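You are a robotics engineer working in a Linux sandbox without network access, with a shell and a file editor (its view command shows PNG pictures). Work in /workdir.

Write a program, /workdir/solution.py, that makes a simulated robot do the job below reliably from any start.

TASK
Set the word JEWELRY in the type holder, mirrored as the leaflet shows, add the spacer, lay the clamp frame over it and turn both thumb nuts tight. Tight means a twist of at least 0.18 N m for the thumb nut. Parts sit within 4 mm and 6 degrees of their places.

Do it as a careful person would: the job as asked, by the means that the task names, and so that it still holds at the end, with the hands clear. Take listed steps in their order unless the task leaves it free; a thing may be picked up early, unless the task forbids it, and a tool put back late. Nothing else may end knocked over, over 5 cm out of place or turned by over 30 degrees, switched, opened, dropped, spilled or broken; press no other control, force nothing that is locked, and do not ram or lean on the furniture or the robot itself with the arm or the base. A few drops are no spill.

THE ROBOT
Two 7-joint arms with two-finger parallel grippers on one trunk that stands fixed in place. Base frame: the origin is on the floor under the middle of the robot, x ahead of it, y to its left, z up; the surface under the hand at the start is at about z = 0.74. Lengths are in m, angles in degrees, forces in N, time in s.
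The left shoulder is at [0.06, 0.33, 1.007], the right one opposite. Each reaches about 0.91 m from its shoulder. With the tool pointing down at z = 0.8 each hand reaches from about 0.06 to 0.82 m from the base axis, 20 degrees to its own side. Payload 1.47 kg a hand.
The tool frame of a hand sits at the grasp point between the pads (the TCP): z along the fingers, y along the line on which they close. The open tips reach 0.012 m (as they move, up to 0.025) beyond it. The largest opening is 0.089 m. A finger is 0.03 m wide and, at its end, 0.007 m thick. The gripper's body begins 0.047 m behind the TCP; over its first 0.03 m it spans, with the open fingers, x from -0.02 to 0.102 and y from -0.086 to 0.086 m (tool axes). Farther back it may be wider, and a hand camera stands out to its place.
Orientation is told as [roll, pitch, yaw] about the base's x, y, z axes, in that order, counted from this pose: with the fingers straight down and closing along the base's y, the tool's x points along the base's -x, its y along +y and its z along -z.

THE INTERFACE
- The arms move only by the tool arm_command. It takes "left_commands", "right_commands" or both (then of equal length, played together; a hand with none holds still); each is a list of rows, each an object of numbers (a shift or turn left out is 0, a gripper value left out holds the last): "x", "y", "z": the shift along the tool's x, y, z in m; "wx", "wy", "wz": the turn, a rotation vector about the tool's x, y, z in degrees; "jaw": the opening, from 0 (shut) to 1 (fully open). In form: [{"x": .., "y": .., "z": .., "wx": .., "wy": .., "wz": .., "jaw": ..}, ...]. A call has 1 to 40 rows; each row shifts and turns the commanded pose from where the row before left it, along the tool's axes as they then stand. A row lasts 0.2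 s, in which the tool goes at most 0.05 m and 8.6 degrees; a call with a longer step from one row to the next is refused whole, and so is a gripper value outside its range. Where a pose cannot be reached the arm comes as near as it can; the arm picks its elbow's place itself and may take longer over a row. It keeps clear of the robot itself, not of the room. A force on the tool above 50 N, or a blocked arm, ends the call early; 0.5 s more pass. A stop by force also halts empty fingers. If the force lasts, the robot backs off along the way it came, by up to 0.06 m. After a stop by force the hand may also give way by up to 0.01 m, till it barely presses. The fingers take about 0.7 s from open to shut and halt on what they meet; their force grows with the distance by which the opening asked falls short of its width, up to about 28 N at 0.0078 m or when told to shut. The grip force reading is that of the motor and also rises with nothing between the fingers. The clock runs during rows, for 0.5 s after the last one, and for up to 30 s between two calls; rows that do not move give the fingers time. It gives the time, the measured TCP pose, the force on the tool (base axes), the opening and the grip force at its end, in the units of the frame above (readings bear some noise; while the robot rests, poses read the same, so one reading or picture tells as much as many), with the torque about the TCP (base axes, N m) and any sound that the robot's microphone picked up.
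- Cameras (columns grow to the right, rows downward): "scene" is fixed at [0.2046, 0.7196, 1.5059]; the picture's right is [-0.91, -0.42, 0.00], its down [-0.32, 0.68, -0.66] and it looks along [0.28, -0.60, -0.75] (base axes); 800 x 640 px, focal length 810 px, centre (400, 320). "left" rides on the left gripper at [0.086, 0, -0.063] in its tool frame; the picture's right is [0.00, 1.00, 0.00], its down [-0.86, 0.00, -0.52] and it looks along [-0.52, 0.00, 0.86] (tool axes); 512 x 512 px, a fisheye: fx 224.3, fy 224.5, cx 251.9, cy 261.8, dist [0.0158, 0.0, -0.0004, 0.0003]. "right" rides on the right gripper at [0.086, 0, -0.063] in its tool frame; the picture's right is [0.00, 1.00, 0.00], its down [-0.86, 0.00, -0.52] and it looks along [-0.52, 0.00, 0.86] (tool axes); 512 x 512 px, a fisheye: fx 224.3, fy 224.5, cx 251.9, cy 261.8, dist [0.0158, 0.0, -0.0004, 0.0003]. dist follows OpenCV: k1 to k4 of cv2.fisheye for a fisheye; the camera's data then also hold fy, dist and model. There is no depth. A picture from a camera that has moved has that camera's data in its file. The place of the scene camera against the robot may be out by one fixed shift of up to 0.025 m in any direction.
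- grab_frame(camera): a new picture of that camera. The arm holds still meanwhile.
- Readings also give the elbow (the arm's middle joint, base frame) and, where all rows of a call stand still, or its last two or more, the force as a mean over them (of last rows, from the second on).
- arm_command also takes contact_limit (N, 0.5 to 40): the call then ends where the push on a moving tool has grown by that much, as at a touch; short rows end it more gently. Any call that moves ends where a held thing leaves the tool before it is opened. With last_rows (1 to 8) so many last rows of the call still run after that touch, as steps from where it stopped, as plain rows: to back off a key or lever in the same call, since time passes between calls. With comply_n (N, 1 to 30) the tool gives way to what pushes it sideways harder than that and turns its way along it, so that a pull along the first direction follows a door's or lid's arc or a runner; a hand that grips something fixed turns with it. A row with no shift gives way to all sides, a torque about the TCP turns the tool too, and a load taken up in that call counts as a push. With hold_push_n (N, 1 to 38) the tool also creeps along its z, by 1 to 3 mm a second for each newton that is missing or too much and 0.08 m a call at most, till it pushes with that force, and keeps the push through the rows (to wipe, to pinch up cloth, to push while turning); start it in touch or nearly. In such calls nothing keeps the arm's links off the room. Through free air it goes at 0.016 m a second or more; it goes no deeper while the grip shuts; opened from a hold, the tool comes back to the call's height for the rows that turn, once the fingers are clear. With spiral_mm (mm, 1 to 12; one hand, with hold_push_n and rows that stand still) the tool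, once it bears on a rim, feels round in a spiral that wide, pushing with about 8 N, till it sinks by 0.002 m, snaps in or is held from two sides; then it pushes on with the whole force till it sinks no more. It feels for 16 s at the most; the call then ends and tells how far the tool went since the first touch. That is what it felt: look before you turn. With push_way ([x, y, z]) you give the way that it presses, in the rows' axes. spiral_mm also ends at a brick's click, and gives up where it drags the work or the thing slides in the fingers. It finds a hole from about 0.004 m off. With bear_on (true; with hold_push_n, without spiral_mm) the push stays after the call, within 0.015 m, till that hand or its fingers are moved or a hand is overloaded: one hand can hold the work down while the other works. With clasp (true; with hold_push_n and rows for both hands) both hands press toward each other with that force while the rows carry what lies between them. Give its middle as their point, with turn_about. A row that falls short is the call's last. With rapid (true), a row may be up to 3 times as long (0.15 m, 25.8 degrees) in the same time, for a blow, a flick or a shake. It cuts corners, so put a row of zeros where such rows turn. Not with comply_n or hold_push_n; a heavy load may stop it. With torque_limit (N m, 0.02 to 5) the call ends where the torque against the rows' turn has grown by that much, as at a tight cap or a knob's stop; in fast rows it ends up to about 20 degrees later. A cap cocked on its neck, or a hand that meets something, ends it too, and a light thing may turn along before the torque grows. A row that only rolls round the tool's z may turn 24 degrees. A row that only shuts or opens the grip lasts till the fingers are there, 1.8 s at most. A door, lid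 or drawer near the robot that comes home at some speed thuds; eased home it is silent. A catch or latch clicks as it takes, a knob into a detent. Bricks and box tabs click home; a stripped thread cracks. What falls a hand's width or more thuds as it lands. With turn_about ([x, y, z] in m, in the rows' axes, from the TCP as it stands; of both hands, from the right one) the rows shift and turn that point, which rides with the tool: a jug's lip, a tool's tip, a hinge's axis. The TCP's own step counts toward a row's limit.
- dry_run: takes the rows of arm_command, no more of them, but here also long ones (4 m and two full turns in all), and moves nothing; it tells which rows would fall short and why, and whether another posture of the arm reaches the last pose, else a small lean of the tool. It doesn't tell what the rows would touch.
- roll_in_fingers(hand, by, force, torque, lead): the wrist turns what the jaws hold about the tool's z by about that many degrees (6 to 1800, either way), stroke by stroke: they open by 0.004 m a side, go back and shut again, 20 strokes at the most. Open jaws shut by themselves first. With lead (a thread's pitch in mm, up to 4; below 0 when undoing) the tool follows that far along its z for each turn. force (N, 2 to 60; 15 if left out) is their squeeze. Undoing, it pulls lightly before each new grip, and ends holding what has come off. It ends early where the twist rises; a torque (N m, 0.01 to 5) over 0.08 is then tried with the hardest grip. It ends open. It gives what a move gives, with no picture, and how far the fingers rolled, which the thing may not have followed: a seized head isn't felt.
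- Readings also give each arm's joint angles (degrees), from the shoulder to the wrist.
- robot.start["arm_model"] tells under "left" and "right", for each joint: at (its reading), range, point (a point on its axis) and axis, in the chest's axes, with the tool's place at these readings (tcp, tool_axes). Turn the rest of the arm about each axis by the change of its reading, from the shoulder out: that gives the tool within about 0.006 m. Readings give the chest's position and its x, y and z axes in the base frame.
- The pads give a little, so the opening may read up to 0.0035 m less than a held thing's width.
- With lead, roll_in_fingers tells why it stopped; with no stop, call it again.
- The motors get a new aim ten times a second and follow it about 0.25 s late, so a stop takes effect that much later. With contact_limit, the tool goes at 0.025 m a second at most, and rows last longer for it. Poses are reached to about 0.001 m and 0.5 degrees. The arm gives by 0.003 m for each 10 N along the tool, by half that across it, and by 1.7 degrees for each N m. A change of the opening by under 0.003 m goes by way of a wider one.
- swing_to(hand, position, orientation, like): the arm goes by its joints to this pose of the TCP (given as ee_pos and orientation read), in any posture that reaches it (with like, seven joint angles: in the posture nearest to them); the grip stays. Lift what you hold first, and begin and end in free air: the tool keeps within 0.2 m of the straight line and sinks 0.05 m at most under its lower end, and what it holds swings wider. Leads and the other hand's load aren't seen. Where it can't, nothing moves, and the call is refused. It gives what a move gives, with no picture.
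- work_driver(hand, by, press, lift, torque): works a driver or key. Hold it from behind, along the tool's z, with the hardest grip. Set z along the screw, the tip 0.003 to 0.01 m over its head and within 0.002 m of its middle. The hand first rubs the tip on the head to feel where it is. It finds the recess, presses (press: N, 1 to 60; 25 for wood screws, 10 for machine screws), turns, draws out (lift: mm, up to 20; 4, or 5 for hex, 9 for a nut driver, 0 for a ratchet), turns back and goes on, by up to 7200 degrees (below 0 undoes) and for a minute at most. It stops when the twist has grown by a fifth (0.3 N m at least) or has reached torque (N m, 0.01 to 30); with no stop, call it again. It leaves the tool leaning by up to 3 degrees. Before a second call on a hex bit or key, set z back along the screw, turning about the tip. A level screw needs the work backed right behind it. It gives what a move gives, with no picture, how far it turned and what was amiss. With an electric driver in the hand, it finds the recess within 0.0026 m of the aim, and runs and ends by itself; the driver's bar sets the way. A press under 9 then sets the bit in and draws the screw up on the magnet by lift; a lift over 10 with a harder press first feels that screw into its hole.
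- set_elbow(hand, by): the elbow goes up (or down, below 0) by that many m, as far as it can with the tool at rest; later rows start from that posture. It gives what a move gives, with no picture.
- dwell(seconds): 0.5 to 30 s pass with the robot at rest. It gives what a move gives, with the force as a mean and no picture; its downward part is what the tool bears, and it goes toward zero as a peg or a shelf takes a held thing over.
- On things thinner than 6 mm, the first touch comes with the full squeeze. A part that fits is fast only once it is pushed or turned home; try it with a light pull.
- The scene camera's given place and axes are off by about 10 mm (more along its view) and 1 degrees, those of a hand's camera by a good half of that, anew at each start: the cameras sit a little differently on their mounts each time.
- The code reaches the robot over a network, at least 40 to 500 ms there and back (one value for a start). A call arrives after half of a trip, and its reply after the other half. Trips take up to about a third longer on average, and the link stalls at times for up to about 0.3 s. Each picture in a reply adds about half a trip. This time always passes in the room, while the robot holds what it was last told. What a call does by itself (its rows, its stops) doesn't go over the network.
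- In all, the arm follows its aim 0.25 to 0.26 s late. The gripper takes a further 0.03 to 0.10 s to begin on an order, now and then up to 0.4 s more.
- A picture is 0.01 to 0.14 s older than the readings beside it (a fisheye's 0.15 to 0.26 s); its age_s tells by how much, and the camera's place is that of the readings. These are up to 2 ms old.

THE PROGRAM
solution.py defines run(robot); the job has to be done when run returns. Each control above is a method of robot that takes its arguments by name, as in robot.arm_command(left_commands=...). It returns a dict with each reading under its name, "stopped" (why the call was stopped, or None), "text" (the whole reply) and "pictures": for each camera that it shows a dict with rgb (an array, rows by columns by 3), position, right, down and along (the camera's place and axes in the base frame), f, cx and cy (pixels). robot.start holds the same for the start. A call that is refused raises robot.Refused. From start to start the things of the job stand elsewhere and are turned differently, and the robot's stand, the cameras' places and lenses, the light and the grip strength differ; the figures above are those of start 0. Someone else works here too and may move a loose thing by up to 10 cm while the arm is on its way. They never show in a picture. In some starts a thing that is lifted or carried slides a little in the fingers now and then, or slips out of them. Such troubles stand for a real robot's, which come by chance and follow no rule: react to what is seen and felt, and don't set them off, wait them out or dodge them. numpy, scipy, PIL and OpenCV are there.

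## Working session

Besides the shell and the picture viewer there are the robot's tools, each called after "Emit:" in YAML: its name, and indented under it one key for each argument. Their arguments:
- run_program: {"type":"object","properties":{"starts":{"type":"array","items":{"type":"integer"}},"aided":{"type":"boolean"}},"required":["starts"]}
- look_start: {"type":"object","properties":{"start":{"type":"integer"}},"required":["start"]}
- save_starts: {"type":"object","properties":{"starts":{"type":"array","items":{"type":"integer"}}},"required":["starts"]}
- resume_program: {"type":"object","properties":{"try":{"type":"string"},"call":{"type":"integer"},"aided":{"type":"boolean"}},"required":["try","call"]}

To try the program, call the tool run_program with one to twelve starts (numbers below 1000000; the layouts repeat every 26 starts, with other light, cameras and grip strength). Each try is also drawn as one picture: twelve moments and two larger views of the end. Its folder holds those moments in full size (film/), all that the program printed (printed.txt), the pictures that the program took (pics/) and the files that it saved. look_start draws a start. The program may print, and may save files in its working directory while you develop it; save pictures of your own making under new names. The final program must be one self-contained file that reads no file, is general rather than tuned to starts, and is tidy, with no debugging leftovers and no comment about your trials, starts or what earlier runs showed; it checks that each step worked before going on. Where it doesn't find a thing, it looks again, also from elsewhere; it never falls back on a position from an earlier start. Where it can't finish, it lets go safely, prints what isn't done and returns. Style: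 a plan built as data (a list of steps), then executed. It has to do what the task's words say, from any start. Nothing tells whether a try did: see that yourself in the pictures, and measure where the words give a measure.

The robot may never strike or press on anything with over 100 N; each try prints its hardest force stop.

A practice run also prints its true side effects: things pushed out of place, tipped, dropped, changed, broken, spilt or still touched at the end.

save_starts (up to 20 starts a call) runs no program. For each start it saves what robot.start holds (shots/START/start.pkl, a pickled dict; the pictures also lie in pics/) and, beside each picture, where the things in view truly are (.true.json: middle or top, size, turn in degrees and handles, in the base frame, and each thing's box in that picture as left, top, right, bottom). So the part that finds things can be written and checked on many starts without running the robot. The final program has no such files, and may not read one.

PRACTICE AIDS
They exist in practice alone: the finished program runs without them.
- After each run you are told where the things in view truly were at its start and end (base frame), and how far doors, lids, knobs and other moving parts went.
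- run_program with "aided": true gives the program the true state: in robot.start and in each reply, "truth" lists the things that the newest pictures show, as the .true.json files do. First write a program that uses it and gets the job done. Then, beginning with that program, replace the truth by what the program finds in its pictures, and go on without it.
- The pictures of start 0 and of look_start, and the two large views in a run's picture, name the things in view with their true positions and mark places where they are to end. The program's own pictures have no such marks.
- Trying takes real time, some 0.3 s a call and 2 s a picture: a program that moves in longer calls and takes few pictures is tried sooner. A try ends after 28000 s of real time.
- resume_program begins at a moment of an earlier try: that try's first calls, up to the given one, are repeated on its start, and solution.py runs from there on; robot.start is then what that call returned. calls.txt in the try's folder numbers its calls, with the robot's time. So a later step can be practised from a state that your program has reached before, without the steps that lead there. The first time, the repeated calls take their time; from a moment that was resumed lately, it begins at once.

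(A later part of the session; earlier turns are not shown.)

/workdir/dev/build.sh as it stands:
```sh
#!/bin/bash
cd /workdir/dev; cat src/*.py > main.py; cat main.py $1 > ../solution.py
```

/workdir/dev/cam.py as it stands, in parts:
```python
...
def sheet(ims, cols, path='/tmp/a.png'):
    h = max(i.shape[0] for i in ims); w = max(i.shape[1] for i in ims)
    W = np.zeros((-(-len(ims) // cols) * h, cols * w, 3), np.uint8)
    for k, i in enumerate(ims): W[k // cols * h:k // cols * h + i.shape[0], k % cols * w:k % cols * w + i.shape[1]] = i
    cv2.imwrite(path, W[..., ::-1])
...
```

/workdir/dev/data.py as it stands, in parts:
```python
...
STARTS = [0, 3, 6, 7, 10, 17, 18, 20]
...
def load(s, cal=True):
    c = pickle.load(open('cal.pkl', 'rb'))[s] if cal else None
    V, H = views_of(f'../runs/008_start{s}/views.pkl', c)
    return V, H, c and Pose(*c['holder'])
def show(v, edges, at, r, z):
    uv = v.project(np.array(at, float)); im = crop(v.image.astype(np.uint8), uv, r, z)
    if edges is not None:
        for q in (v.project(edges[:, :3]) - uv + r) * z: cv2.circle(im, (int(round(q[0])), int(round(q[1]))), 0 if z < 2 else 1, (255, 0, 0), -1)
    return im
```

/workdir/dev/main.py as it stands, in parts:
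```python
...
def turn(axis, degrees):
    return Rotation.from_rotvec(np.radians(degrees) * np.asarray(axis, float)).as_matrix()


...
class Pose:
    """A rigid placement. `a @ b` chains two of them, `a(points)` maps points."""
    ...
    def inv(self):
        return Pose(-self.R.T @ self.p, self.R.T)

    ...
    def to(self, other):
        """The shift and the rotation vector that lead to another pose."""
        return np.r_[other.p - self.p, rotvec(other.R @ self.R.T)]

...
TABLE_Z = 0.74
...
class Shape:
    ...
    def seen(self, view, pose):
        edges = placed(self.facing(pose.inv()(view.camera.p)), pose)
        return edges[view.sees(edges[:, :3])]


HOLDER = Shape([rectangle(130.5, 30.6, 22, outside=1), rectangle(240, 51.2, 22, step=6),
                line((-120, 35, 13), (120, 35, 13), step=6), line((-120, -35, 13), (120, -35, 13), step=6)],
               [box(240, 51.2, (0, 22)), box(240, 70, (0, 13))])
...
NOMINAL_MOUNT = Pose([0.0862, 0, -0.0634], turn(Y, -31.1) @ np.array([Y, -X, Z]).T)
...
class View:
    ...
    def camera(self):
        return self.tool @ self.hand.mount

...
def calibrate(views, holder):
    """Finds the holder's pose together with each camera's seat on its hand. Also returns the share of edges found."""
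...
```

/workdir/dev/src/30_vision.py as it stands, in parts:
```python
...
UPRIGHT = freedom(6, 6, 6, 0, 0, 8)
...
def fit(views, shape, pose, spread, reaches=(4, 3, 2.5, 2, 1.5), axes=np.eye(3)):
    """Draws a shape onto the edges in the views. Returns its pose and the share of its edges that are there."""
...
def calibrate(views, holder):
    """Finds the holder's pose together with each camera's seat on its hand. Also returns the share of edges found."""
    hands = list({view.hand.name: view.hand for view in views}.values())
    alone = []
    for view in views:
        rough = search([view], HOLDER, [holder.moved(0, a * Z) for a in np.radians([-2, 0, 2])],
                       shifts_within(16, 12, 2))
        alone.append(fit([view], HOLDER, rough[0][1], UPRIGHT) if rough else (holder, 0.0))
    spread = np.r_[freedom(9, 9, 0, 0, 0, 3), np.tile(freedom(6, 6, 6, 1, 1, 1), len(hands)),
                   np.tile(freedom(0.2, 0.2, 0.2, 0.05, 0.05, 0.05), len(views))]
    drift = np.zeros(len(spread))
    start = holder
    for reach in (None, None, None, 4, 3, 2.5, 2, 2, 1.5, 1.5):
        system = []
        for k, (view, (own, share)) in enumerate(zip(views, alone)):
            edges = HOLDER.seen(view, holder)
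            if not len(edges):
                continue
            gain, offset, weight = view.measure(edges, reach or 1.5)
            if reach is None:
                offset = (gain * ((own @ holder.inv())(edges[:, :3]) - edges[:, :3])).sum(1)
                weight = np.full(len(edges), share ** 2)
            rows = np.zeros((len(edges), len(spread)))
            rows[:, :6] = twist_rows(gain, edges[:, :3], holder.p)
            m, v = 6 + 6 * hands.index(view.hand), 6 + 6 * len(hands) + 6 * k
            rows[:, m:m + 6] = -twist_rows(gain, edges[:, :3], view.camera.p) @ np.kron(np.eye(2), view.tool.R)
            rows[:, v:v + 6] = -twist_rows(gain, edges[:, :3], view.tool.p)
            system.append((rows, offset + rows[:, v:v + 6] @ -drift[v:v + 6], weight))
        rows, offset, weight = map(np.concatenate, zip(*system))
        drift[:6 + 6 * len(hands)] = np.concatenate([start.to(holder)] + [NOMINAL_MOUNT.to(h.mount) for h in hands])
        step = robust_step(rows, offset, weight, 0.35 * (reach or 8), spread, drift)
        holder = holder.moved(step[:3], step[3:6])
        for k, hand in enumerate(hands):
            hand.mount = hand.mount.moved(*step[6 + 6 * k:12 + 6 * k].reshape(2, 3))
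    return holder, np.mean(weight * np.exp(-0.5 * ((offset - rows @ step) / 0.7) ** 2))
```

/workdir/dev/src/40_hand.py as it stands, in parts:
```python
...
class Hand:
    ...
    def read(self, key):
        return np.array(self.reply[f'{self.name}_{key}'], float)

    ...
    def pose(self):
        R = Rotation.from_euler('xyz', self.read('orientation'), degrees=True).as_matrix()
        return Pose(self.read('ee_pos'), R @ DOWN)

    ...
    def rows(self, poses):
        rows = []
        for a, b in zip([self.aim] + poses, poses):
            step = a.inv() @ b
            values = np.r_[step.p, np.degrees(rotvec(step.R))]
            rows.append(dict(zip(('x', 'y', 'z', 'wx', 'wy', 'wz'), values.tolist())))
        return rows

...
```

```bash
cd /workdir/dev; cat src/40_hand.py; cat data.py c1.py t_collect.py truth.py cam.py
```

```text
# ---------------------------------------------------------------- the hands

DOWN = np.diag([-1.0, 1.0, -1.0])
FULL_OPENING = 0.0887
ARM_LENGTH = 0.640
TRAVEL_Z = 0.835


def tip_length(opening):
    """How far the finger tips reach beyond the TCP."""
    return np.sqrt(0.055 ** 2 - (opening / 2 - 0.0085) ** 2) - 0.0299


def lean_and_yaw(R):
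    axis = np.cross(Z, -R[:, 2])
    lean = unit(axis) * np.arctan2(np.linalg.norm(axis), -R[2, 2])
    return lean, heading((Rotation.from_rotvec(-lean).as_matrix() @ R @ DOWN)[:, 0])


def tool_axes(yaw, lean=(0, 0, 0)):
    return Rotation.from_rotvec(lean).as_matrix() @ turn(Z, yaw) @ DOWN


class Trouble(Exception):
    """An attempt at a step did not work out."""


class Hand:
    """One arm with its gripper and camera. `aim` is the pose that the rows have led to."""

    def __init__(self, robot, name):
        self.robot, self.name = robot, name
        self.side = 1 if name == 'left' else -1
        self.shoulder = np.array([0.06, 0.33 * self.side, 1.007])
        self.reply = robot.start
        self.aim = self.pose
        self.mount = NOMINAL_MOUNT
        self.rested = True

    def read(self, key):
        return np.array(self.reply[f'{self.name}_{key}'], float)

    @property
    def pose(self):
        R = Rotation.from_euler('xyz', self.read('orientation'), degrees=True).as_matrix()
        return Pose(self.read('ee_pos'), R @ DOWN)

    @property
    def opening(self):
        return float(self.read('width'))

    def bearing(self, p):
        return heading(p - self.shoulder)

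    def reaches(self, pose, spare=0.0):
        wrist = pose.p - 0.2468 * pose.R[:, 2] - self.shoulder
        along = wrist @ pose.R[:, 2]
        across = np.linalg.norm(wrist - along * pose.R[:, 2]) - 0.076
        return 0.17 < np.hypot(along, across) < ARM_LENGTH - spare

    def within_reach(self, pose):
        """The pose, with the tool leaning outward as far as the arm's length calls for."""
        axis = np.cross(unit((pose.p - self.shoulder) * [1, 1, 0]), Z)
        for lean in range(0, 40, 2):
            leaning = Pose(pose.p, turn(axis, lean) @ pose.R)
            if self.reaches(leaning):
                break
        return leaning

    def path(self, goal, start=None, step=0.045):
        """Poses along the straight way to the goal, turning the way round that the last joint allows."""
        start = start or self.aim
        (lean0, yaw0), (lean1, yaw1) = lean_and_yaw(start.R), lean_and_yaw(goal.R)
        swivel = wrap(yaw1 - yaw0)
        joint = self.read('joint angles')[6] + self.side * (swivel - self.bearing(goal.p) + self.bearing(start.p))
        if abs(joint) > 190 and abs(swivel) > 15:
            swivel -= 360 * self.side * np.sign(joint)
        angle = np.hypot(swivel, np.degrees(np.linalg.norm(lean1 - lean0)))
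        count = int(max(np.linalg.norm(goal.p - start.p) / step, angle / 8.0)) + 1
        return [Pose(start.p + s * (goal.p - start.p), tool_axes(yaw0 + s * swivel, lean0 + s * (lean1 - lean0)))
                for s in np.arange(1, count + 1) / count]

    def rows(self, poses):
        rows = []
        for a, b in zip([self.aim] + poses, poses):
            step = a.inv() @ b
            values = np.r_[step.p, np.degrees(rotvec(step.R))]
            rows.append(dict(zip(('x', 'y', 'z', 'wx', 'wy', 'wz'), values.tolist())))
        return rows

    def play(self, poses, opening=None, rest=0, **options):
        """Runs through the poses; returns why the motion was stopped, or None."""
        poses = poses + poses[-1:] * rest
        for first in range(0, len(poses), 40):
            part = poses[first:first + 40]
            rows = self.rows(part)
            if opening is not None:
                rows[0]['jaw'] = float(np.clip(opening / FULL_OPENING, 0, 1))
            self.reply = self.robot.arm_command(**{f'{self.name}_commands': rows}, **options)
            stopped = self.reply['stopped']
            self.aim = self.pose if stopped else part[-1]
            self.rested = rest >= 2 and not stopped
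            if stopped:
                return stopped
        return None

    def go(self, goal, **options):
        return self.play(self.path(goal), **options)

    def swing(self, goal):
        """Goes to the goal by the joints and ends with the elbow up."""
        bearing = self.bearing(goal.p)
        last = self.side * (lean_and_yaw(goal.R)[1] - bearing) % 360 - 180
        angles = Rotation.from_matrix(goal.R @ DOWN).as_euler('xyz', degrees=True)
        self.reply = self.robot.swing_to(hand=self.name, position=goal.p.tolist(), orientation=angles.tolist(),
                                         like=[-self.side * bearing, 15, 0, 100, 0, 70, float(np.clip(last, -170, 170))])
        self.aim, self.rested = self.pose, False

    def look(self):
        if not self.rested:
            self.reply, self.rested = self.robot.dwell(seconds=0.5), True
        return self.robot.grab_frame(camera=self.name)

import pickle, types, time
from main import *
from cam import sheet, crop
np.set_printoptions(precision=2, suppress=True, linewidth=200)
STARTS = [0, 3, 6, 7, 10, 17, 18, 20]
def views_of(path, mounts=None):
    log = pickle.load(open(path, 'rb')); log = [l for l in log if l['hand'] != 'scene']
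    rob = types.SimpleNamespace(start=log[0]['last']); H = {n: Hand(rob, n) for n in ('left', 'right')}
    V = []
    for l in log:
        h = H[l['hand']]; h.reply = l['last']; v = View(l['pic'], h); v.tag = l['tag']; v.truth = l.get('truth'); v.log = l; V.append(v)
    if mounts:
        for n in H: H[n].mount = Pose(*mounts[n])
    return V, H
def load(s, cal=True):
    c = pickle.load(open('cal.pkl', 'rb'))[s] if cal else None
    V, H = views_of(f'../runs/008_start{s}/views.pkl', c)
    return V, H, c and Pose(*c['holder'])
def show(v, edges, at, r, z):
    uv = v.project(np.array(at, float)); im = crop(v.image.astype(np.uint8), uv, r, z)
    if edges is not None:
        for q in (v.project(edges[:, :3]) - uv + r) * z: cv2.circle(im, (int(round(q[0])), int(round(q[1]))), 0 if z < 2 else 1, (255, 0, 0), -1)
    return im
from data import *
out = {}
for s in STARTS:
    V, H, _ = load(s, False)
    S = [v for v in V if v.tag == 'survey']; C = [v for v in V if v.tag == 'calib']
    t = time.time(); c = find_plate(S[:4], HOLDER, TABLE_Z + 0.022); t1 = time.time()
    tr = [t for v in V for t in v.truth if t['name'] == 'type holder'][0]
    hol, sh = calibrate(C + [v for v in S if np.linalg.norm(v.camera.p[:2] - c[0].p[:2]) < 0.3], c[0])
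    print(s, 'rough', (c[0].p - tr['centre'])[:2] * 1e3, c[0].yaw, 'fit', (hol.p - tr['centre'])[:2] * 1e3, '%.2f sh %.2f' % (hol.yaw, sh), [NOMINAL_MOUNT.to(h.mount) * ([1e3] * 3 + [57.3] * 3) for h in H.values()], '%.1f %.1f' % (t1 - t, time.time() - t1))
    out[s] = {n: (h.mount.p, h.mount.R) for n, h in H.items()}; out[s]['holder'] = (hol.p, hol.R)
pickle.dump(out, open('cal.pkl', 'wb'))
import pickle, time
def run(robot):
    log = []; out = open('log.txt', 'w', buffering=1); things = {}
    H = {n: Hand(robot, n) for n in ('left', 'right')}
    def snap(h, tag):
        r = h.look()
        for t in r['truth']: things[(t['name'], *t['centre'])] = t
        log.append(dict(tag=tag, hand=h.name, pic=r['pictures'][h.name], aim=(h.aim.p, h.aim.R), last={k: v for k, v in h.reply.items() if k not in ('pictures', 'truth', 'text')}, truth=r['truth']))
        print(tag, h.name, h.reply['time'], np.round(h.aim.to(h.pose) * 1e3, 1), h.read('joint angles'), file=out)
    def park(h): return Pose([0.42, 0.46 * h.side, 0.98], tool_axes(-90 * h.side + 180))
    for h in H.values(): h.swing(park(h))
    for h in H.values():
        s = h.side
        for x, y in [(0.49, 0.36), (0.70, 0.34), (0.70, 0.11), (0.49, 0.11)]:
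            p = np.array([x, y * s, 0.90])
            h.go(h.within_reach(Pose(p, tool_axes(h.bearing(p) + 20 * s))), rest=2); snap(h, 'survey')
        hc = np.array([t for t in things.values() if t['name'] == 'type holder'][0]['centre'])
        for dx, dy, z, yaw, lean in [(0.02, 0.02, 0.83, 10, 0), (0, 0.04, 0.825, 90, 0), (-0.07, 0.03, 0.83, 180, 0), (-0.02, -0.02, 0.83, 270, 0)]:
            p = [hc[0] + dx, hc[1] + s * dy, z]
            h.go(h.within_reach(Pose(p, tool_axes(s * yaw))), rest=2); snap(h, 'calib')
        ts = [t for t in things.values() if t['name'].split()[0] in ('letter', 'spacer', 'thumb', 'clamp') and t['centre'][1] * s > -0.0001 * s]
        for t in sorted(ts, key=lambda t: t['centre'][1] * s):
            c = np.array(t['centre'])
            yaw = t['yaw'] if np.cos(np.radians(t['yaw'] - h.bearing(c) - 45 * s * (c[0] < 0.66))) > 0 else t['yaw'] + 180
            R = tool_axes(yaw)
            h.go(h.within_reach(Pose(c + [0, 0, 0.09] + 0.04 * R[:, 1] * np.sign(-R[0, 1]), R)), opening=0.0887, rest=2); snap(h, (t['name'], t['centre'], t['yaw'], t['tilt']))
            h.go(h.within_reach(Pose(c + [0, 0, 0.058], R)), opening=0.06 if 'clamp' in t['name'] else 0.036, rest=3); snap(h, (t['name'], t['centre'], t['yaw'], t['tilt']))
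            h.go(h.aim.moved([0, 0, 0.03]))
        h.go(h.within_reach(h.aim.moved([0, 0, 0.08]))); h.go(park(h), opening=0.0887)
    if abs(robot.start['left_ee_pos'][0] - 0.3824) < 0.002:
        h = H['left']
        for yaw, o in ((25, 0.03), (115, 0.03), (205, 0.03), (295, 0.0887)):
            h.go(Pose([0.5, 0.3, 0.87], tool_axes(yaw)), opening=o, rest=3)
            r = robot.grab_frame(camera='scene'); log.append(dict(tag='hand', hand='scene', pic=r['pictures']['scene'], aim=(h.pose.p, h.pose.R)))
    pickle.dump(log, open('views.pkl', 'wb'))
import json,glob
def truth(s):
    out=[]
    for c in ('scene','left','right'):
        for t in json.load(open(f'/workdir/shots/{s}/pics/000_{c}.true.json'))['things']:
            if not any(o['name']==t['name'] and o['centre']==t['centre'] for o in out): out.append(t)
    return sorted(out,key=lambda t:t['name'])
import numpy as np, cv2, pickle
from scipy.spatial.transform import Rotation as Rot
class Cam:
    def __init__(s, pic, mount=np.zeros(6)):
        s.pic = pic; s.rgb = pic['rgb']
        A = np.array([pic['right'], pic['down'], pic['along']]).T
        u, _, vt = np.linalg.svd(A); A = u @ vt
        s.A0, s.c0 = A, np.array(pic['position'])
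        s.set(mount)
    def set(s, m):
        s.c = s.c0 + s.A0 @ m[:3]; s.A = s.A0 @ Rot.from_rotvec(m[3:6]).as_matrix(); return s
    def project(s, P):
        q = (np.asarray(P) - s.c) @ s.A; p = s.pic
        r = np.hypot(q[..., 0], q[..., 1]) + 1e-12; th = np.arctan2(r, q[..., 2]); k = p['dist']; t2 = th * th
        d = th * (1 + t2 * (k[0] + t2 * (k[1] + t2 * (k[2] + t2 * k[3])))) / r
        return np.stack([p['f'] * q[..., 0] * d + p['cx'], p['fy'] * q[..., 1] * d + p['cy']], -1)
    def rays(s, uv):
        p = s.pic; uv = np.asarray(uv, float); x = (uv[..., 0] - p['cx']) / p['f']; y = (uv[..., 1] - p['cy']) / p['fy']
        d = np.hypot(x, y) + 1e-12; th = d.copy(); k = p['dist']
        for _ in range(5):
            t2 = th * th; th = d / (1 + t2 * (k[0] + t2 * (k[1] + t2 * (k[2] + t2 * k[3]))))
        return np.stack([x / d * np.sin(th), y / d * np.sin(th), np.cos(th)], -1) @ s.A.T
    def plane(s, o, u, v, nu, nv, res):
        g = np.stack(np.meshgrid((np.arange(nu) - (nu - 1) / 2) * res, (np.arange(nv) - (nv - 1) / 2) * res), -1)
        uv = s.project(np.asarray(o) + g[..., :1] * np.asarray(u) + g[..., 1:] * np.asarray(v)).astype(np.float32)
        return cv2.remap(s.rgb, uv[..., 0], uv[..., 1], cv2.INTER_CUBIC)
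def load(p): return pickle.load(open(p, 'rb'))
def sheet(ims, cols, path='/tmp/a.png'):
    h = max(i.shape[0] for i in ims); w = max(i.shape[1] for i in ims)
    W = np.zeros((-(-len(ims) // cols) * h, cols * w, 3), np.uint8)
    for k, i in enumerate(ims): W[k // cols * h:k // cols * h + i.shape[0], k % cols * w:k % cols * w + i.shape[1]] = i
    cv2.imwrite(path, W[..., ::-1])
def crop(rgb, uv, r, z):
    M = np.array([[z, 0, (r - uv[0]) * z], [0, z, (r - uv[1]) * z]], float)
    return cv2.warpAffine(rgb, M, (int(2 * r * z), int(2 * r * z)), flags=cv2.INTER_CUBIC)
```

```bash
cd /workdir/dev; cat > d1.py <<'E'
from data import *
print(NOMINAL_MOUNT.R.T)
V,H,_=load(0,False)
for v in V[:8]:
    pic=v.log['pic']; A=np.array([pic[k] for k in ('right','down','along')]).T
    c=Pose(pic['position'],A); v.hand.reply=v.log['last']; m=v.hand.pose.inv()@c
    print(v.tag, m.p*1e3, NOMINAL_MOUNT.to(Pose(m.p,Rotation.from_matrix(m.R).as_matrix()))*([1e3]*3+[57.3]*3), pic['f'],pic['fy'],pic['cx'],pic['cy'],pic['dist'])
tr = [t for v in V for t in v.truth if t['name'] == 'type holder'][0]; print(tr)
hol=Pose([*tr['centre'][:2],TABLE_Z],turn(Z,-90))
C=[v for v in V if v.tag=='calib']
sheet([show(v,HOLDER.seen(v,hol),v.camera([0,0,1]),256,1) for v in C],4)
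E
python d1.py
```

```text
[[ 0.    1.    0.  ]
 [-0.86  0.   -0.52]
 [-0.52  0.    0.86]]
survey [ 86.55  -0.09 -63.35] [ 0.35 -0.09  0.05  0.05 -0.01 -0.04] 224.3 224.5 251.9 261.8 [ 0.02  0.   -0.    0.  ]
survey [ 86.55   0.14 -62.9 ] [ 0.35  0.14  0.5   0.04  0.   -0.04] 224.3 224.5 251.9 261.8 [ 0.02  0.   -0.    0.  ]
survey [ 86.13  -0.2  -63.25] [-0.07 -0.2   0.15  0.12 -0.07  0.05] 224.3 224.5 251.9 261.8 [ 0.02  0.   -0.    0.  ]
survey [ 86.08  -0.34 -63.5 ] [-0.12 -0.34 -0.1   0.04 -0.02  0.03] 224.3 224.5 251.9 261.8 [ 0.02  0.   -0.    0.  ]
calib [ 86.27  -0.06 -63.5 ] [ 0.07 -0.06 -0.1   0.09 -0.04  0.05] 224.3 224.5 251.9 261.8 [ 0.02  0.   -0.    0.  ]
calib [ 86.32   0.01 -63.3 ] [ 0.12  0.01  0.1  -0.01  0.04  0.02] 224.3 224.5 251.9 261.8 [ 0.02  0.   -0.    0.  ]
calib [ 86.09   0.31 -63.45] [-0.11  0.31 -0.05 -0.11 -0.02  0.05] 224.3 224.5 251.9 261.8 [ 0.02  0.   -0.    0.  ]
calib [ 85.98  -0.07 -63.4 ] [-0.22 -0.07 -0.   -0.01 -0.09  0.05] 224.3 224.5 251.9 261.8 [ 0.02  0.   -0.    0.  ]
{'name': 'type holder', 'centre': [0.534, 0.1, 0.759], 'size': [0.24, 0.07, 0.038], 'yaw': -90.0, 'tilt': 0, 'foot_top_z': [0.74, 0.778]}
```

View /tmp/a.png

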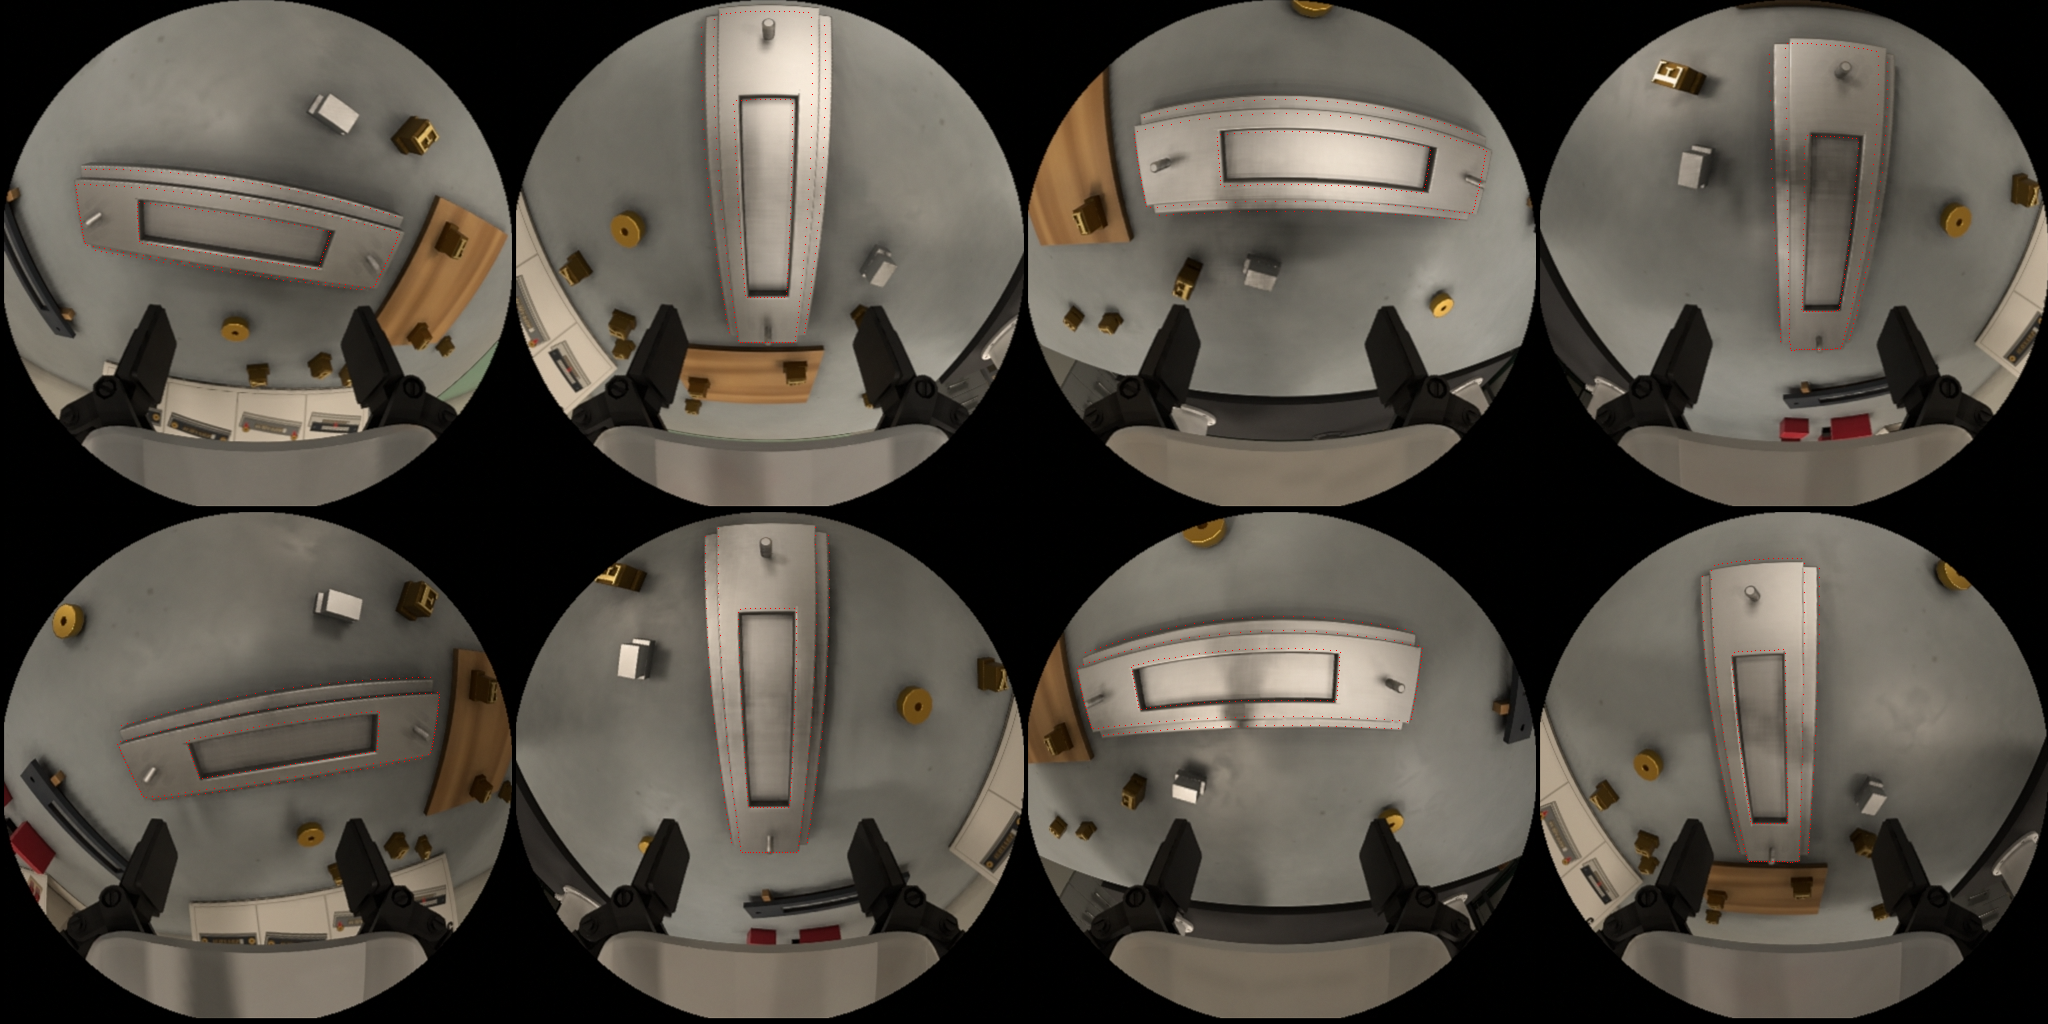

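```bash
cd /workdir/dev; python - <<'E'
s=open('src/30_vision.py').read()
s=s.replace("""        alone.append(fit([view], HOLDER, rough[0][1], UPRIGHT) if rough else (holder, 0.0))
""","""        own, share = fit([view], HOLDER, rough[0][1], UPRIGHT) if rough else (holder, 0.0)
        alone.append((view.camera.inv() @ own, share))
""")
s=s.replace("((own @ holder.inv())(edges[:, :3])","((view.camera @ own @ holder.inv())(edges[:, :3])")
s=s.replace("system.append((rows, offset + rows[:, v:v + 6] @ -drift[v:v + 6], weight))","system.append((rows, offset, weight))")
open('src/30_vision.py','w').write(s)
E
./build.sh; python c1.py; cat fit.py g1.py
```

```text
0 rough [-4.  2.] -89.99999999999999 fit [-0.13  0.06] -89.94 sh 0.74 [array([-1.74, -2.37,  2.38,  0.06, -0.34, -0.56]), array([ 2.25,  0.6 , -1.15,  0.07, -0.18,  0.27])] 0.5 1.4
3 rough [-6.  8.] -89.99999999999999 fit [-0.12  0.03] -89.89 sh 0.77 [array([ -2.49,  -6.62, -10.06,  -0.84,   0.44,   0.06]), array([ 1.5 ,  0.04, -8.51, -0.06, -0.53, -0.43])] 0.4 1.3
6 rough [-6.  0.] -89.99999999999999 fit [-0.33 -0.17] -90.08 sh 0.74 [array([-7.94,  0.02,  4.63,  0.51,  0.65,  0.11]), array([-3.79, -2.66, -2.69, -0.38,  0.44,  0.55])] 0.4 1.3
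7 rough [-6.  6.] -89.99999999999999 fit [-0.35  0.28] -90.05 sh 0.77 [array([-4.33, -7.17, -0.28, -0.27, -0.48, -0.07]), array([-7.15,  0.42, -3.28, -0.41, -0.34,  0.06])] 0.4 1.3
10 rough [12.  4.] -89.99999999999999 fit [-0.07  0.08] -89.91 sh 0.75 [array([ 9.27, -2.05, -5.06,  0.35,  0.74,  0.16]), array([-0.99, -2.2 , -4.25,  0.08, -0.27, -0.1 ])] 0.5 1.3
17 rough [2. 8.] -89.99999999999999 fit [-0.1  -0.08] -90.05 sh 0.74 [array([ 1.25, -3.34, -5.15,  0.44,  0.28, -0.1 ]), array([ 3.21, -0.14,  4.9 ,  0.01, -0.31, -0.11])] 0.4 1.4
18 rough [-8. -2.] -89.99999999999999 fit [-0.26  0.1 ] -90.06 sh 0.73 [array([-6.99,  1.97,  4.96,  0.09, -0.05,  0.16]), array([-6.41, -0.67, 10.36, -0.19,  0.2 , -0.31])] 0.4 1.3
20 rough [-8.  6.] -89.99999999999999 fit [-0.18  0.15] -89.93 sh 0.77 [array([ 1.73,  3.19, -7.97,  0.04, -0.63, -0.39]), array([ 1.83, -2.47,  3.21,  0.13,  0.11,  0.14])] 0.4 1.2
from cam import *
def seg(a, b, step=0.003, bright=(0, 0, 0), n=None):
    a, b = np.array(a, float), np.array(b, float); L = np.linalg.norm(b - a)
    n = n or max(2, int(round(L / step))); s = (np.arange(n) + 0.5)[:, None] / n
    return np.hstack([a + s * (b - a), np.tile((b - a) / L, (n, 1)), np.tile(bright, (n, 1))])
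def rect(a, b, z, sg=0, na=30, nb=8):
    return [seg((-a, s * b, z), (a, s * b, z), bright=(0, s * sg, 0), n=na) for s in (-1, 1)] + [seg((s * a, -b, z), (s * a, b, z), bright=(s * sg, 0, 0), n=nb) for s in (-1, 1)]
def ring(c, r, n=16, sg=0):
    t = np.arange(n) * 2 * np.pi / n; u = np.stack([np.cos(t), np.sin(t), 0 * t], 1)
    return np.hstack([c + r * u, np.cross([0, 0, 1], u), sg * u])
def probe(cam, E, reach):
    P, T, B = E[:, :3], E[:, 3:6], E[:, 6:9]
    uv = cam.project(P); t = cam.project(P + 1e-4 * T) - uv; t /= np.linalg.norm(t, axis=1, keepdims=True) + 1e-12
    n = np.stack([-t[:, 1], t[:, 0]], 1)
    sg = np.sign(((cam.project(P + 1e-4 * B) - uv) * n).sum(1))
    s = np.arange(-reach - 1, reach + 1.01, 0.5)
    img = cam.rgb.astype(np.float32)
    prof = 0
    for k in (-1, 0, 1):
        q = (uv[:, None] + s[None, :, None] * n[:, None] + k * t[:, None]).astype(np.float32)
        prof = prof + cv2.remap(img, q[..., 0], q[..., 1], cv2.INTER_CUBIC) / 3
    g = prof[:, 2:] - prof[:, :-2]; s = s[1:-1]
    m = np.where(sg[:, None] != 0, sg[:, None] * g.mean(2), np.sqrt((g ** 2).mean(2)))
    pk = (m[:, 1:-1] >= m[:, :-2]) & (m[:, 1:-1] > m[:, 2:])
    sc = np.where(pk, np.sqrt(np.maximum(m[:, 1:-1], 0)) * np.exp(-0.5 * (s[1:-1] / reach) ** 2), 0)
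    i = sc.argmax(1) + 1; r = np.arange(len(P))
    a, b, c = m[r, i - 1], m[r, i], m[r, i + 1]
    off = s[i] + 0.25 * (a - c) / np.minimum(a - 2 * b + c, -1e-6)
    w = np.where(sc.max(1) > 0, np.clip((b - 2) / 8, 0, 1), 0)
    w *= np.hypot(uv[:, 0] - 256, uv[:, 1] - 260) < 240
    return uv + np.clip(off, -reach, reach)[:, None] * n, n, w
def hidden(c, P, boxes):
    out = np.zeros(len(P), bool)
    for lo, hi in boxes:
        d = c - P; d = np.where(abs(d) < 1e-9, 1e-9, d)
        t1, t2 = (np.array(lo) - P) / d, (np.array(hi) - P) / d
        a, b = np.minimum(t1, t2).max(1), np.maximum(t1, t2).min(1)
        out |= (b > np.maximum(a, 0)) & (a < 1)
    return out
def place(E, R, p): return np.hstack([E[:, :3] @ R.T + p, E[:, 3:6] @ R.T, E[:, 6:9] @ R.T])
def Rz(d): return Rot.from_euler('z', d, degrees=True).as_matrix()
def fingermask(cam, P):
    uv = cam.project(P); return (uv[:, 1] > 425) | ((uv[:, 1] > 295) & (abs(uv[:, 0] - 256) > 68))
def solve(x, sig, world, reaches, vis):
    """world(x) -> list of (cam, edges); vis(x) -> list of masks"""
    x0 = x.copy()
    for reach in reaches:
        ms = vis(x); obs = [probe(c, E[m], reach) if m.any() else (np.zeros((0,2)),np.zeros((0,2)),np.zeros(0)) for (c, E), m in zip(world(x), ms)]
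        w0 = np.concatenate([o[2] for o in obs])
        res = lambda x: np.concatenate([((c.project(E[m, :3]) - o[0]) * o[1]).sum(1) for (c, E), m, o in zip(world(x), ms, obs)])
        r = res(x); J = np.stack([(res(x + np.eye(len(x))[i] * sig[i] * 1e-3) - r) / 1e-3 for i in range(len(x))], 1)
        d = np.zeros(len(x))
        for _ in range(6):
            w = w0 / (1 + ((r + J @ d) / (0.25 * reach)) ** 2) / 0.5 ** 2
            d = -np.linalg.solve(J.T @ (J * w[:, None]) + np.eye(len(x)), J.T @ (w * r) + (x - x0) / sig)
        x = x + d * sig
    return x, r + J @ d, w0, ms
def draw(cam, E, uv, r, z):
    im = crop(cam.rgb, uv, r, z)
    for q in (cam.project(E[:, :3]) - uv + r) * z: cv2.circle(im, (int(round(q[0])), int(round(q[1]))), 1, (255, 0, 0), -1)
    return im
from fit import *
import sys
np.set_printoptions(precision=2, suppress=True, linewidth=200)
def model(d):
    L, W, h2, D, h1, S, r, fl, fw, fh = d
    E = rect(L/2, W/2, h2, 1) + rect(0.12, D/2, h2) + rect(0.12, 0.035, h1)[:2] + [ring([s*S, 0, 0.038], r) for s in (-1, 1)]
    return np.vstack(E)
def boxes(d):
    L, W, h2, D, h1, S = d[:6]; e = 2e-4
    return [((-0.12+e, -D/2+e, 0), (0.12-e, D/2-e, h2-e))]
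sets = {'0': ([l for l in load('../runs/004_start0/explore1.pkl')][:9], (0.534, 0.1))}
for s, c in ((6, (0.634, 0.05)), (7, (0.534, 0.05)), (18, (0.584, 0.05))):
    for h in ('left', 'right'):
        sets[f'{s}{h}'] = ([l for l in load(f'../runs/006_start{s}/views.pkl') if l['tag'] == 'calib' and l['hand'] == h], c)
d0 = np.array([0.133, 0.031, 0.02, 0.052, 0.012, 0.1, 0.002, 0, 0, 0])
out = {}
for name, (ls, c) in sets.items():
    cams = [Cam(l['pic']) for l in ls]
    # coarse: mount translation by brute force
    E = place(model(d0), Rz(-90), [*c, 0.74]); E = E[:76]
    best = (-1e9,)
    gs = [cv2.GaussianBlur(cm.rgb.astype(np.float32).mean(2), (0, 0), 1.5) for cm in cams]
    for m in np.mgrid[-12:13:2, -12:13:2, -12:13:3].reshape(3, -1).T * 1e-3:
        sc = 0
        for cm, g in zip(cams, gs):
            cm.set(np.r_[m, 0, 0, 0]); a = np.clip(cm.project(E[:, :3] + 0.0015 * E[:, 6:9]), 0, 511).astype(int); b = np.clip(cm.project(E[:, :3] - 0.001 * E[:, 6:9]), 0, 511).astype(int)
            sc += np.clip(g[a[:, 1], a[:, 0]] - g[b[:, 1], b[:, 0]], -15, 15).sum()
        if sc > best[0]: best = (sc, m)
    def world(x):
        E = place(model(x[9:]), Rz(x[8]), [x[6], x[7], 0.74]); return [(cm.set(x[:6]), E) for cm in cams]
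    def vis(x):
        M = model(x[9:]); return [~hidden(Rz(x[8]).T @ (cm.c - [x[6], x[7], 0.74]), M[:, :3], boxes(x[9:])) & ~fingermask(cm, E[:, :3]) for cm, E in world(x)]
    x = np.r_[best[1], 0, 0, 0, c, -90, d0]
    sig = np.r_[[0.006] * 3, [0.02] * 3, 0.002, 0.002, 1, [0.002] * 10]
    x, r, w, ms = solve(x, sig, world, [6, 5, 4, 4, 3, 3, 2, 2, 2, 1.5, 1.5], vis)
    print(name, 'mount', x[:3] * 1e3, np.degrees(x[3:6]), 'pose', x[6:8] * 1e3, '%.2f' % x[8], 'dims', x[9:16] * 1e3, 'med %.2f' % np.median(abs(r[w > 0.5])))
    out[name] = x
    if name == '0': sheet([draw(cm, E[m], (256, 240), 170, 2.2) for (cm, E), m in list(zip(world(x), ms))[3:7]], 2)
pickle.dump(out, open('mounts.pkl', 'wb'))
```

```bash
cd /workdir/dev
cat > d2.py <<'E'
from data import *
import sys
ims=[]
for s in map(int,sys.argv[2:]):
    V,H,hol=load(s)
    for v in V:
        if isinstance(v.tag,tuple) and sys.argv[1] in v.tag[0]:
            c=np.array(v.tag[1]); d=np.linalg.norm(v.camera.p-c)
            r=0.024/d*224
            ims.append(show(v,None,c,r,128/r))
sheet(ims[:48],8)
E
python d2.py letter 0 3
```

```text
(no output)
```

View /tmp/a.png

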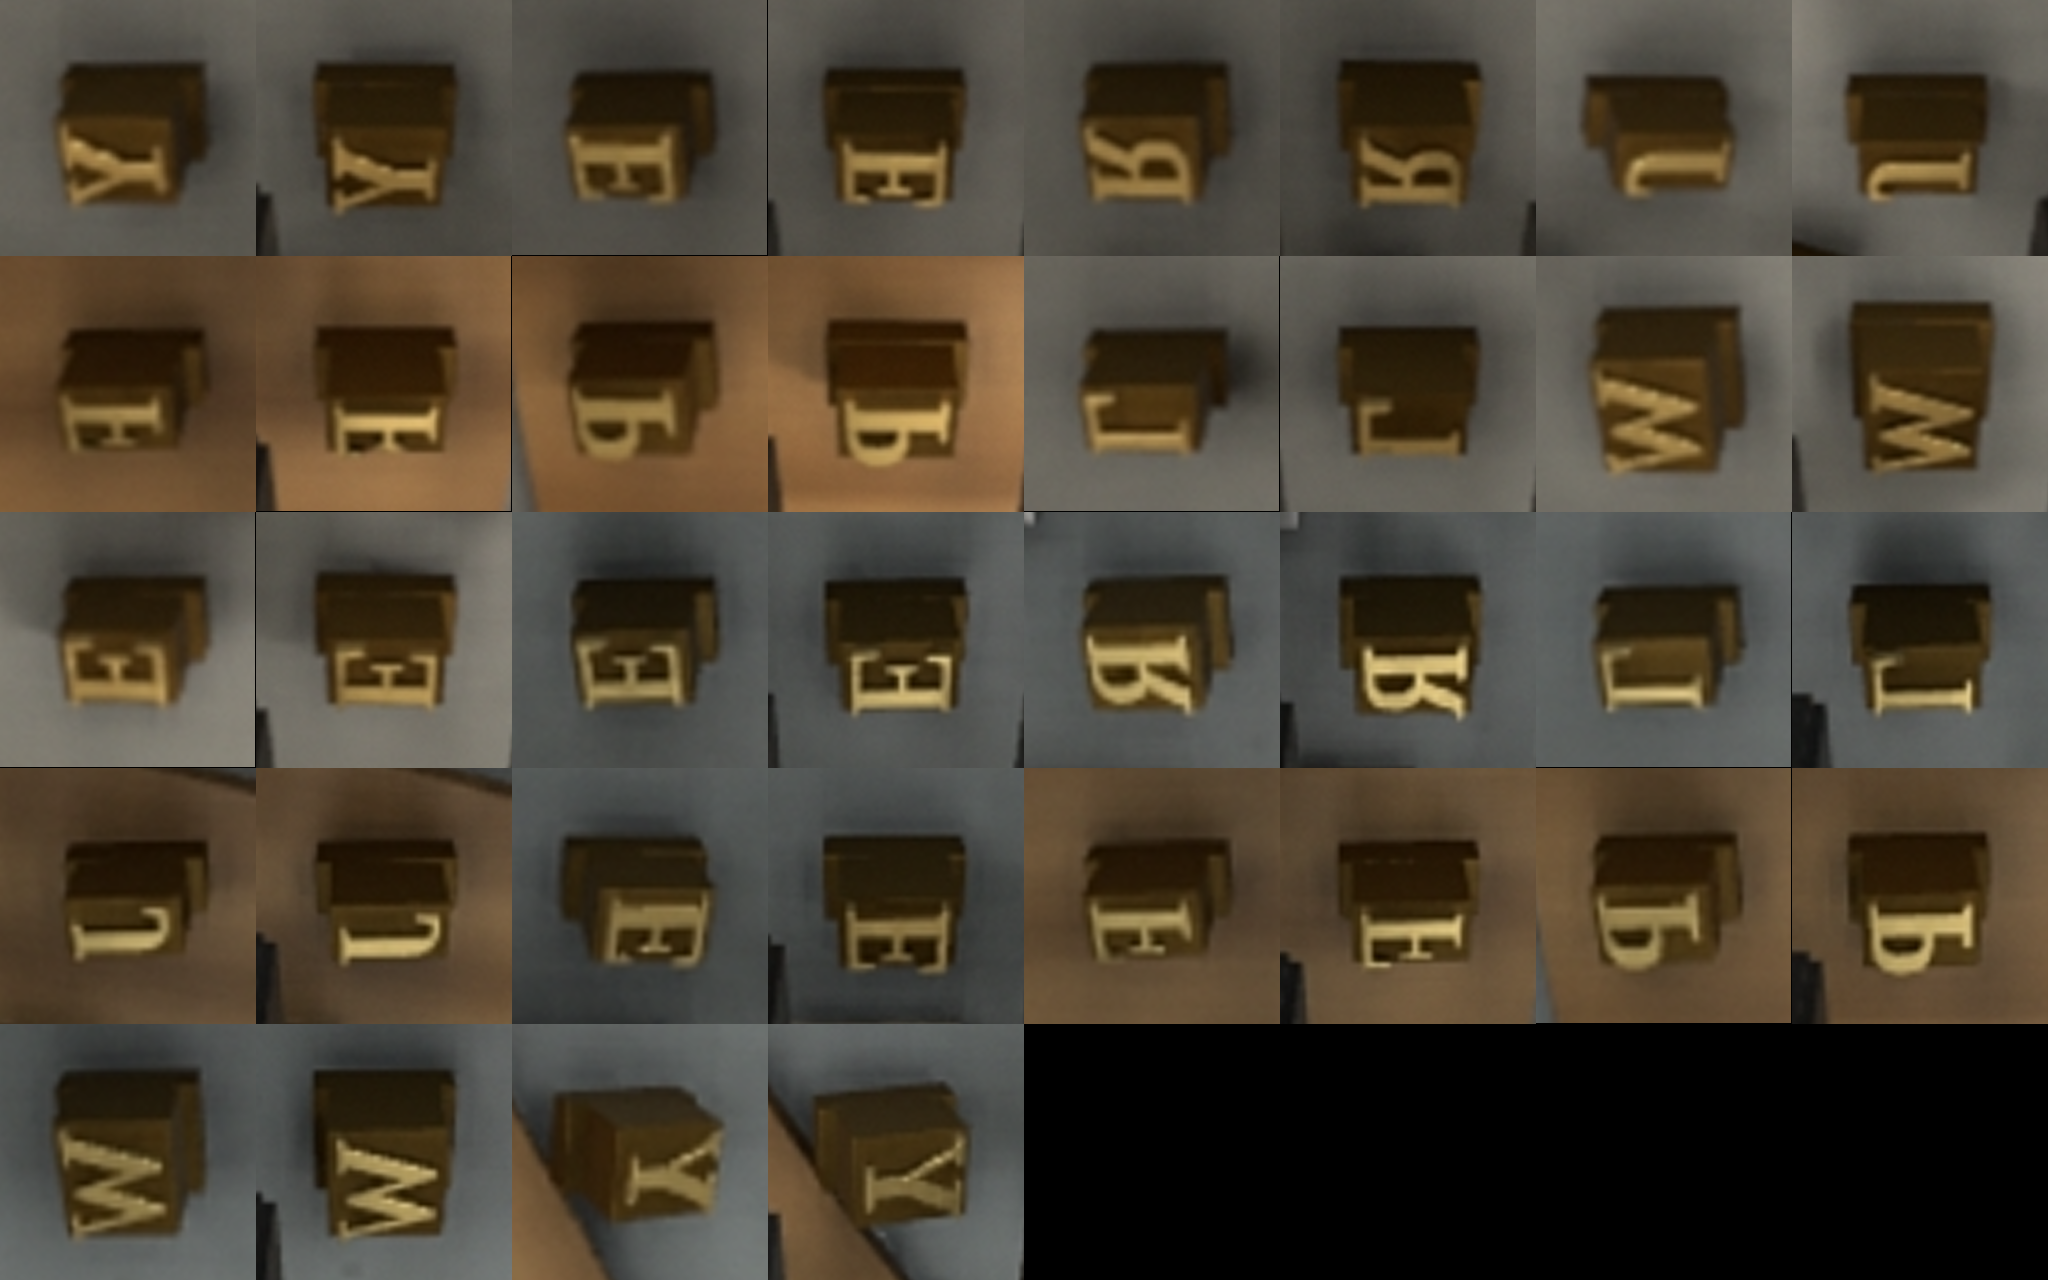

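```bash
cd /workdir/dev; cat > d3.py <<'E'
from data import *
ims=[]
for key,size in (('spacer',0.024),('thumb',0.022)):
  k=0
  for s in STARTS:
    V,H,hol=load(s)
    for v in V:
        if isinstance(v.tag,tuple) and key in v.tag[0] and k<16:
            c=np.array(v.tag[1]); d=np.linalg.norm(v.camera.p-c)
            r=size/d*224; k+=1
            ims.append(show(v,None,c,r,110/r))
sheet(ims[:48],8)
ims=[]
for s in STARTS[:3]:
    V,H,hol=load(s)
    for v in V:
        if isinstance(v.tag,tuple) and 'clamp' in v.tag[0]: ims.append(show(v,None,v.camera([0,0,1]),256,1.2))
sheet(ims,3,'/tmp/b.png')
V,H,hol=load(3)
seen={}
for v in V:
    for t in v.truth: seen[t['name']]=t
for t in seen.values(): print(t)
E
python d3.py
```

```text
{'name': 'letter j type', 'centre': [0.617, 0.257, 0.76], 'size': [0.012, 0.027, 0.025], 'yaw': -73.0, 'tilt': 0, 'foot_top_z': [0.748, 0.773]}
{'name': 'letter e type', 'centre': [0.715, 0.258, 0.752], 'size': [0.015, 0.027, 0.025], 'yaw': 179.0, 'tilt': 0, 'foot_top_z': [0.74, 0.765]}
{'name': 'letter w type', 'centre': [0.741, 0.379, 0.753], 'size': [0.023, 0.027, 0.025], 'yaw': -90.0, 'tilt': 0, 'foot_top_z': [0.74, 0.765]}
{'name': 'letter l type', 'centre': [0.401, 0.241, 0.752], 'size': [0.014, 0.027, 0.025], 'yaw': 91.0, 'tilt': 0, 'foot_top_z': [0.74, 0.765]}
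{'name': 'letter r type', 'centre': [0.48, 0.194, 0.752], 'size': [0.017, 0.027, 0.025], 'yaw': -89.0, 'tilt': 0, 'foot_top_z': [0.74, 0.765]}
{'name': 'letter y type', 'centre': [0.584, 0.403, 0.756], 'size': [0.018, 0.027, 0.025], 'yaw': -29.0, 'tilt': 15, 'foot_top_z': [0.74, 0.772]}
{'name': 'spacer', 'centre': [0.613, 0.018, 0.75], 'size': [0.014, 0.027, 0.021], 'yaw': 73.0, 'tilt': 0, 'foot_top_z': [0.74, 0.761]}
{'name': 'clamp frame', 'centre': [0.594, -0.256, 0.756], 'size': [0.228, 0.044, 0.008], 'yaw': -26.0, 'tilt': 0, 'foot_top_z': [0.752, 0.76]}
{'name': 'thumb nut', 'centre': [0.683, -0.089, 0.747], 'size': [0.027, 0.027, 0.014], 'yaw': -32.0, 'tilt': 0, 'foot_top_z': [0.74, 0.754]}
{'name': 'letter f type', 'centre': [0.507, 0.26, 0.76], 'size': [0.013, 0.027, 0.025], 'yaw': -88.0, 'tilt': 0, 'foot_top_z': [0.748, 0.773]}
{'name': 'type board', 'centre': [0.566, 0.31, 0.744], 'size': [0.15, 0.18, 0.008], 'yaw': -90.0, 'tilt': 0, 'foot_top_z': [0.74, 0.748]}
{'name': 'letter p type', 'centre': [0.626, 0.311, 0.76], 'size': [0.016, 0.027, 0.025], 'yaw': -89.0, 'tilt': 0, 'foot_top_z': [0.748, 0.773]}
{'name': 'ring pad', 'centre': [0.504, -0.465, 0.749], 'size': [0.045, 0.045, 0.018], 'yaw': -95.0, 'tilt': 0, 'foot_top_z': [0.74, 0.758]}
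{'name': 'ring box', 'centre': [0.514, -0.38, 0.757], 'size': [0.05, 0.05, 0.034], 'yaw': -104.0, 'tilt': 180, 'foot_top_z': [0.74, 0.774]}
{'name': 'leaflet', 'centre': [0.845, 0.06, 0.873], 'size': [0.42, 0.193, 0.265], 'yaw': -91.0, 'tilt': 0, 'foot_top_z': [0.74, 1.005]}
{'name': 'type holder', 'centre': [0.534, 0.05, 0.759], 'size': [0.24, 0.07, 0.038], 'yaw': -90.0, 'tilt': 0, 'foot_top_z': [0.74, 0.778]}
{'name': 'earring box', 'centre': [0.631, -0.375, 0.765], 'size': [0.05, 0.08, 0.028], 'yaw': 97.0, 'tilt': 90, 'foot_top_z': [0.74, 0.79]}
{'name': 'frame rest', 'centre': [0.594, -0.256, 0.746], 'size': [0.07, 0.17, 0.012], 'yaw': -116.0, 'tilt': 0, 'foot_top_z': [0.74, 0.752]}
{'name': 'earring pad', 'centre': [0.619, -0.46, 0.748], 'size': [0.045, 0.075, 0.016], 'yaw': -86.0, 'tilt': 0, 'foot_top_z': [0.74, 0.756]}
```

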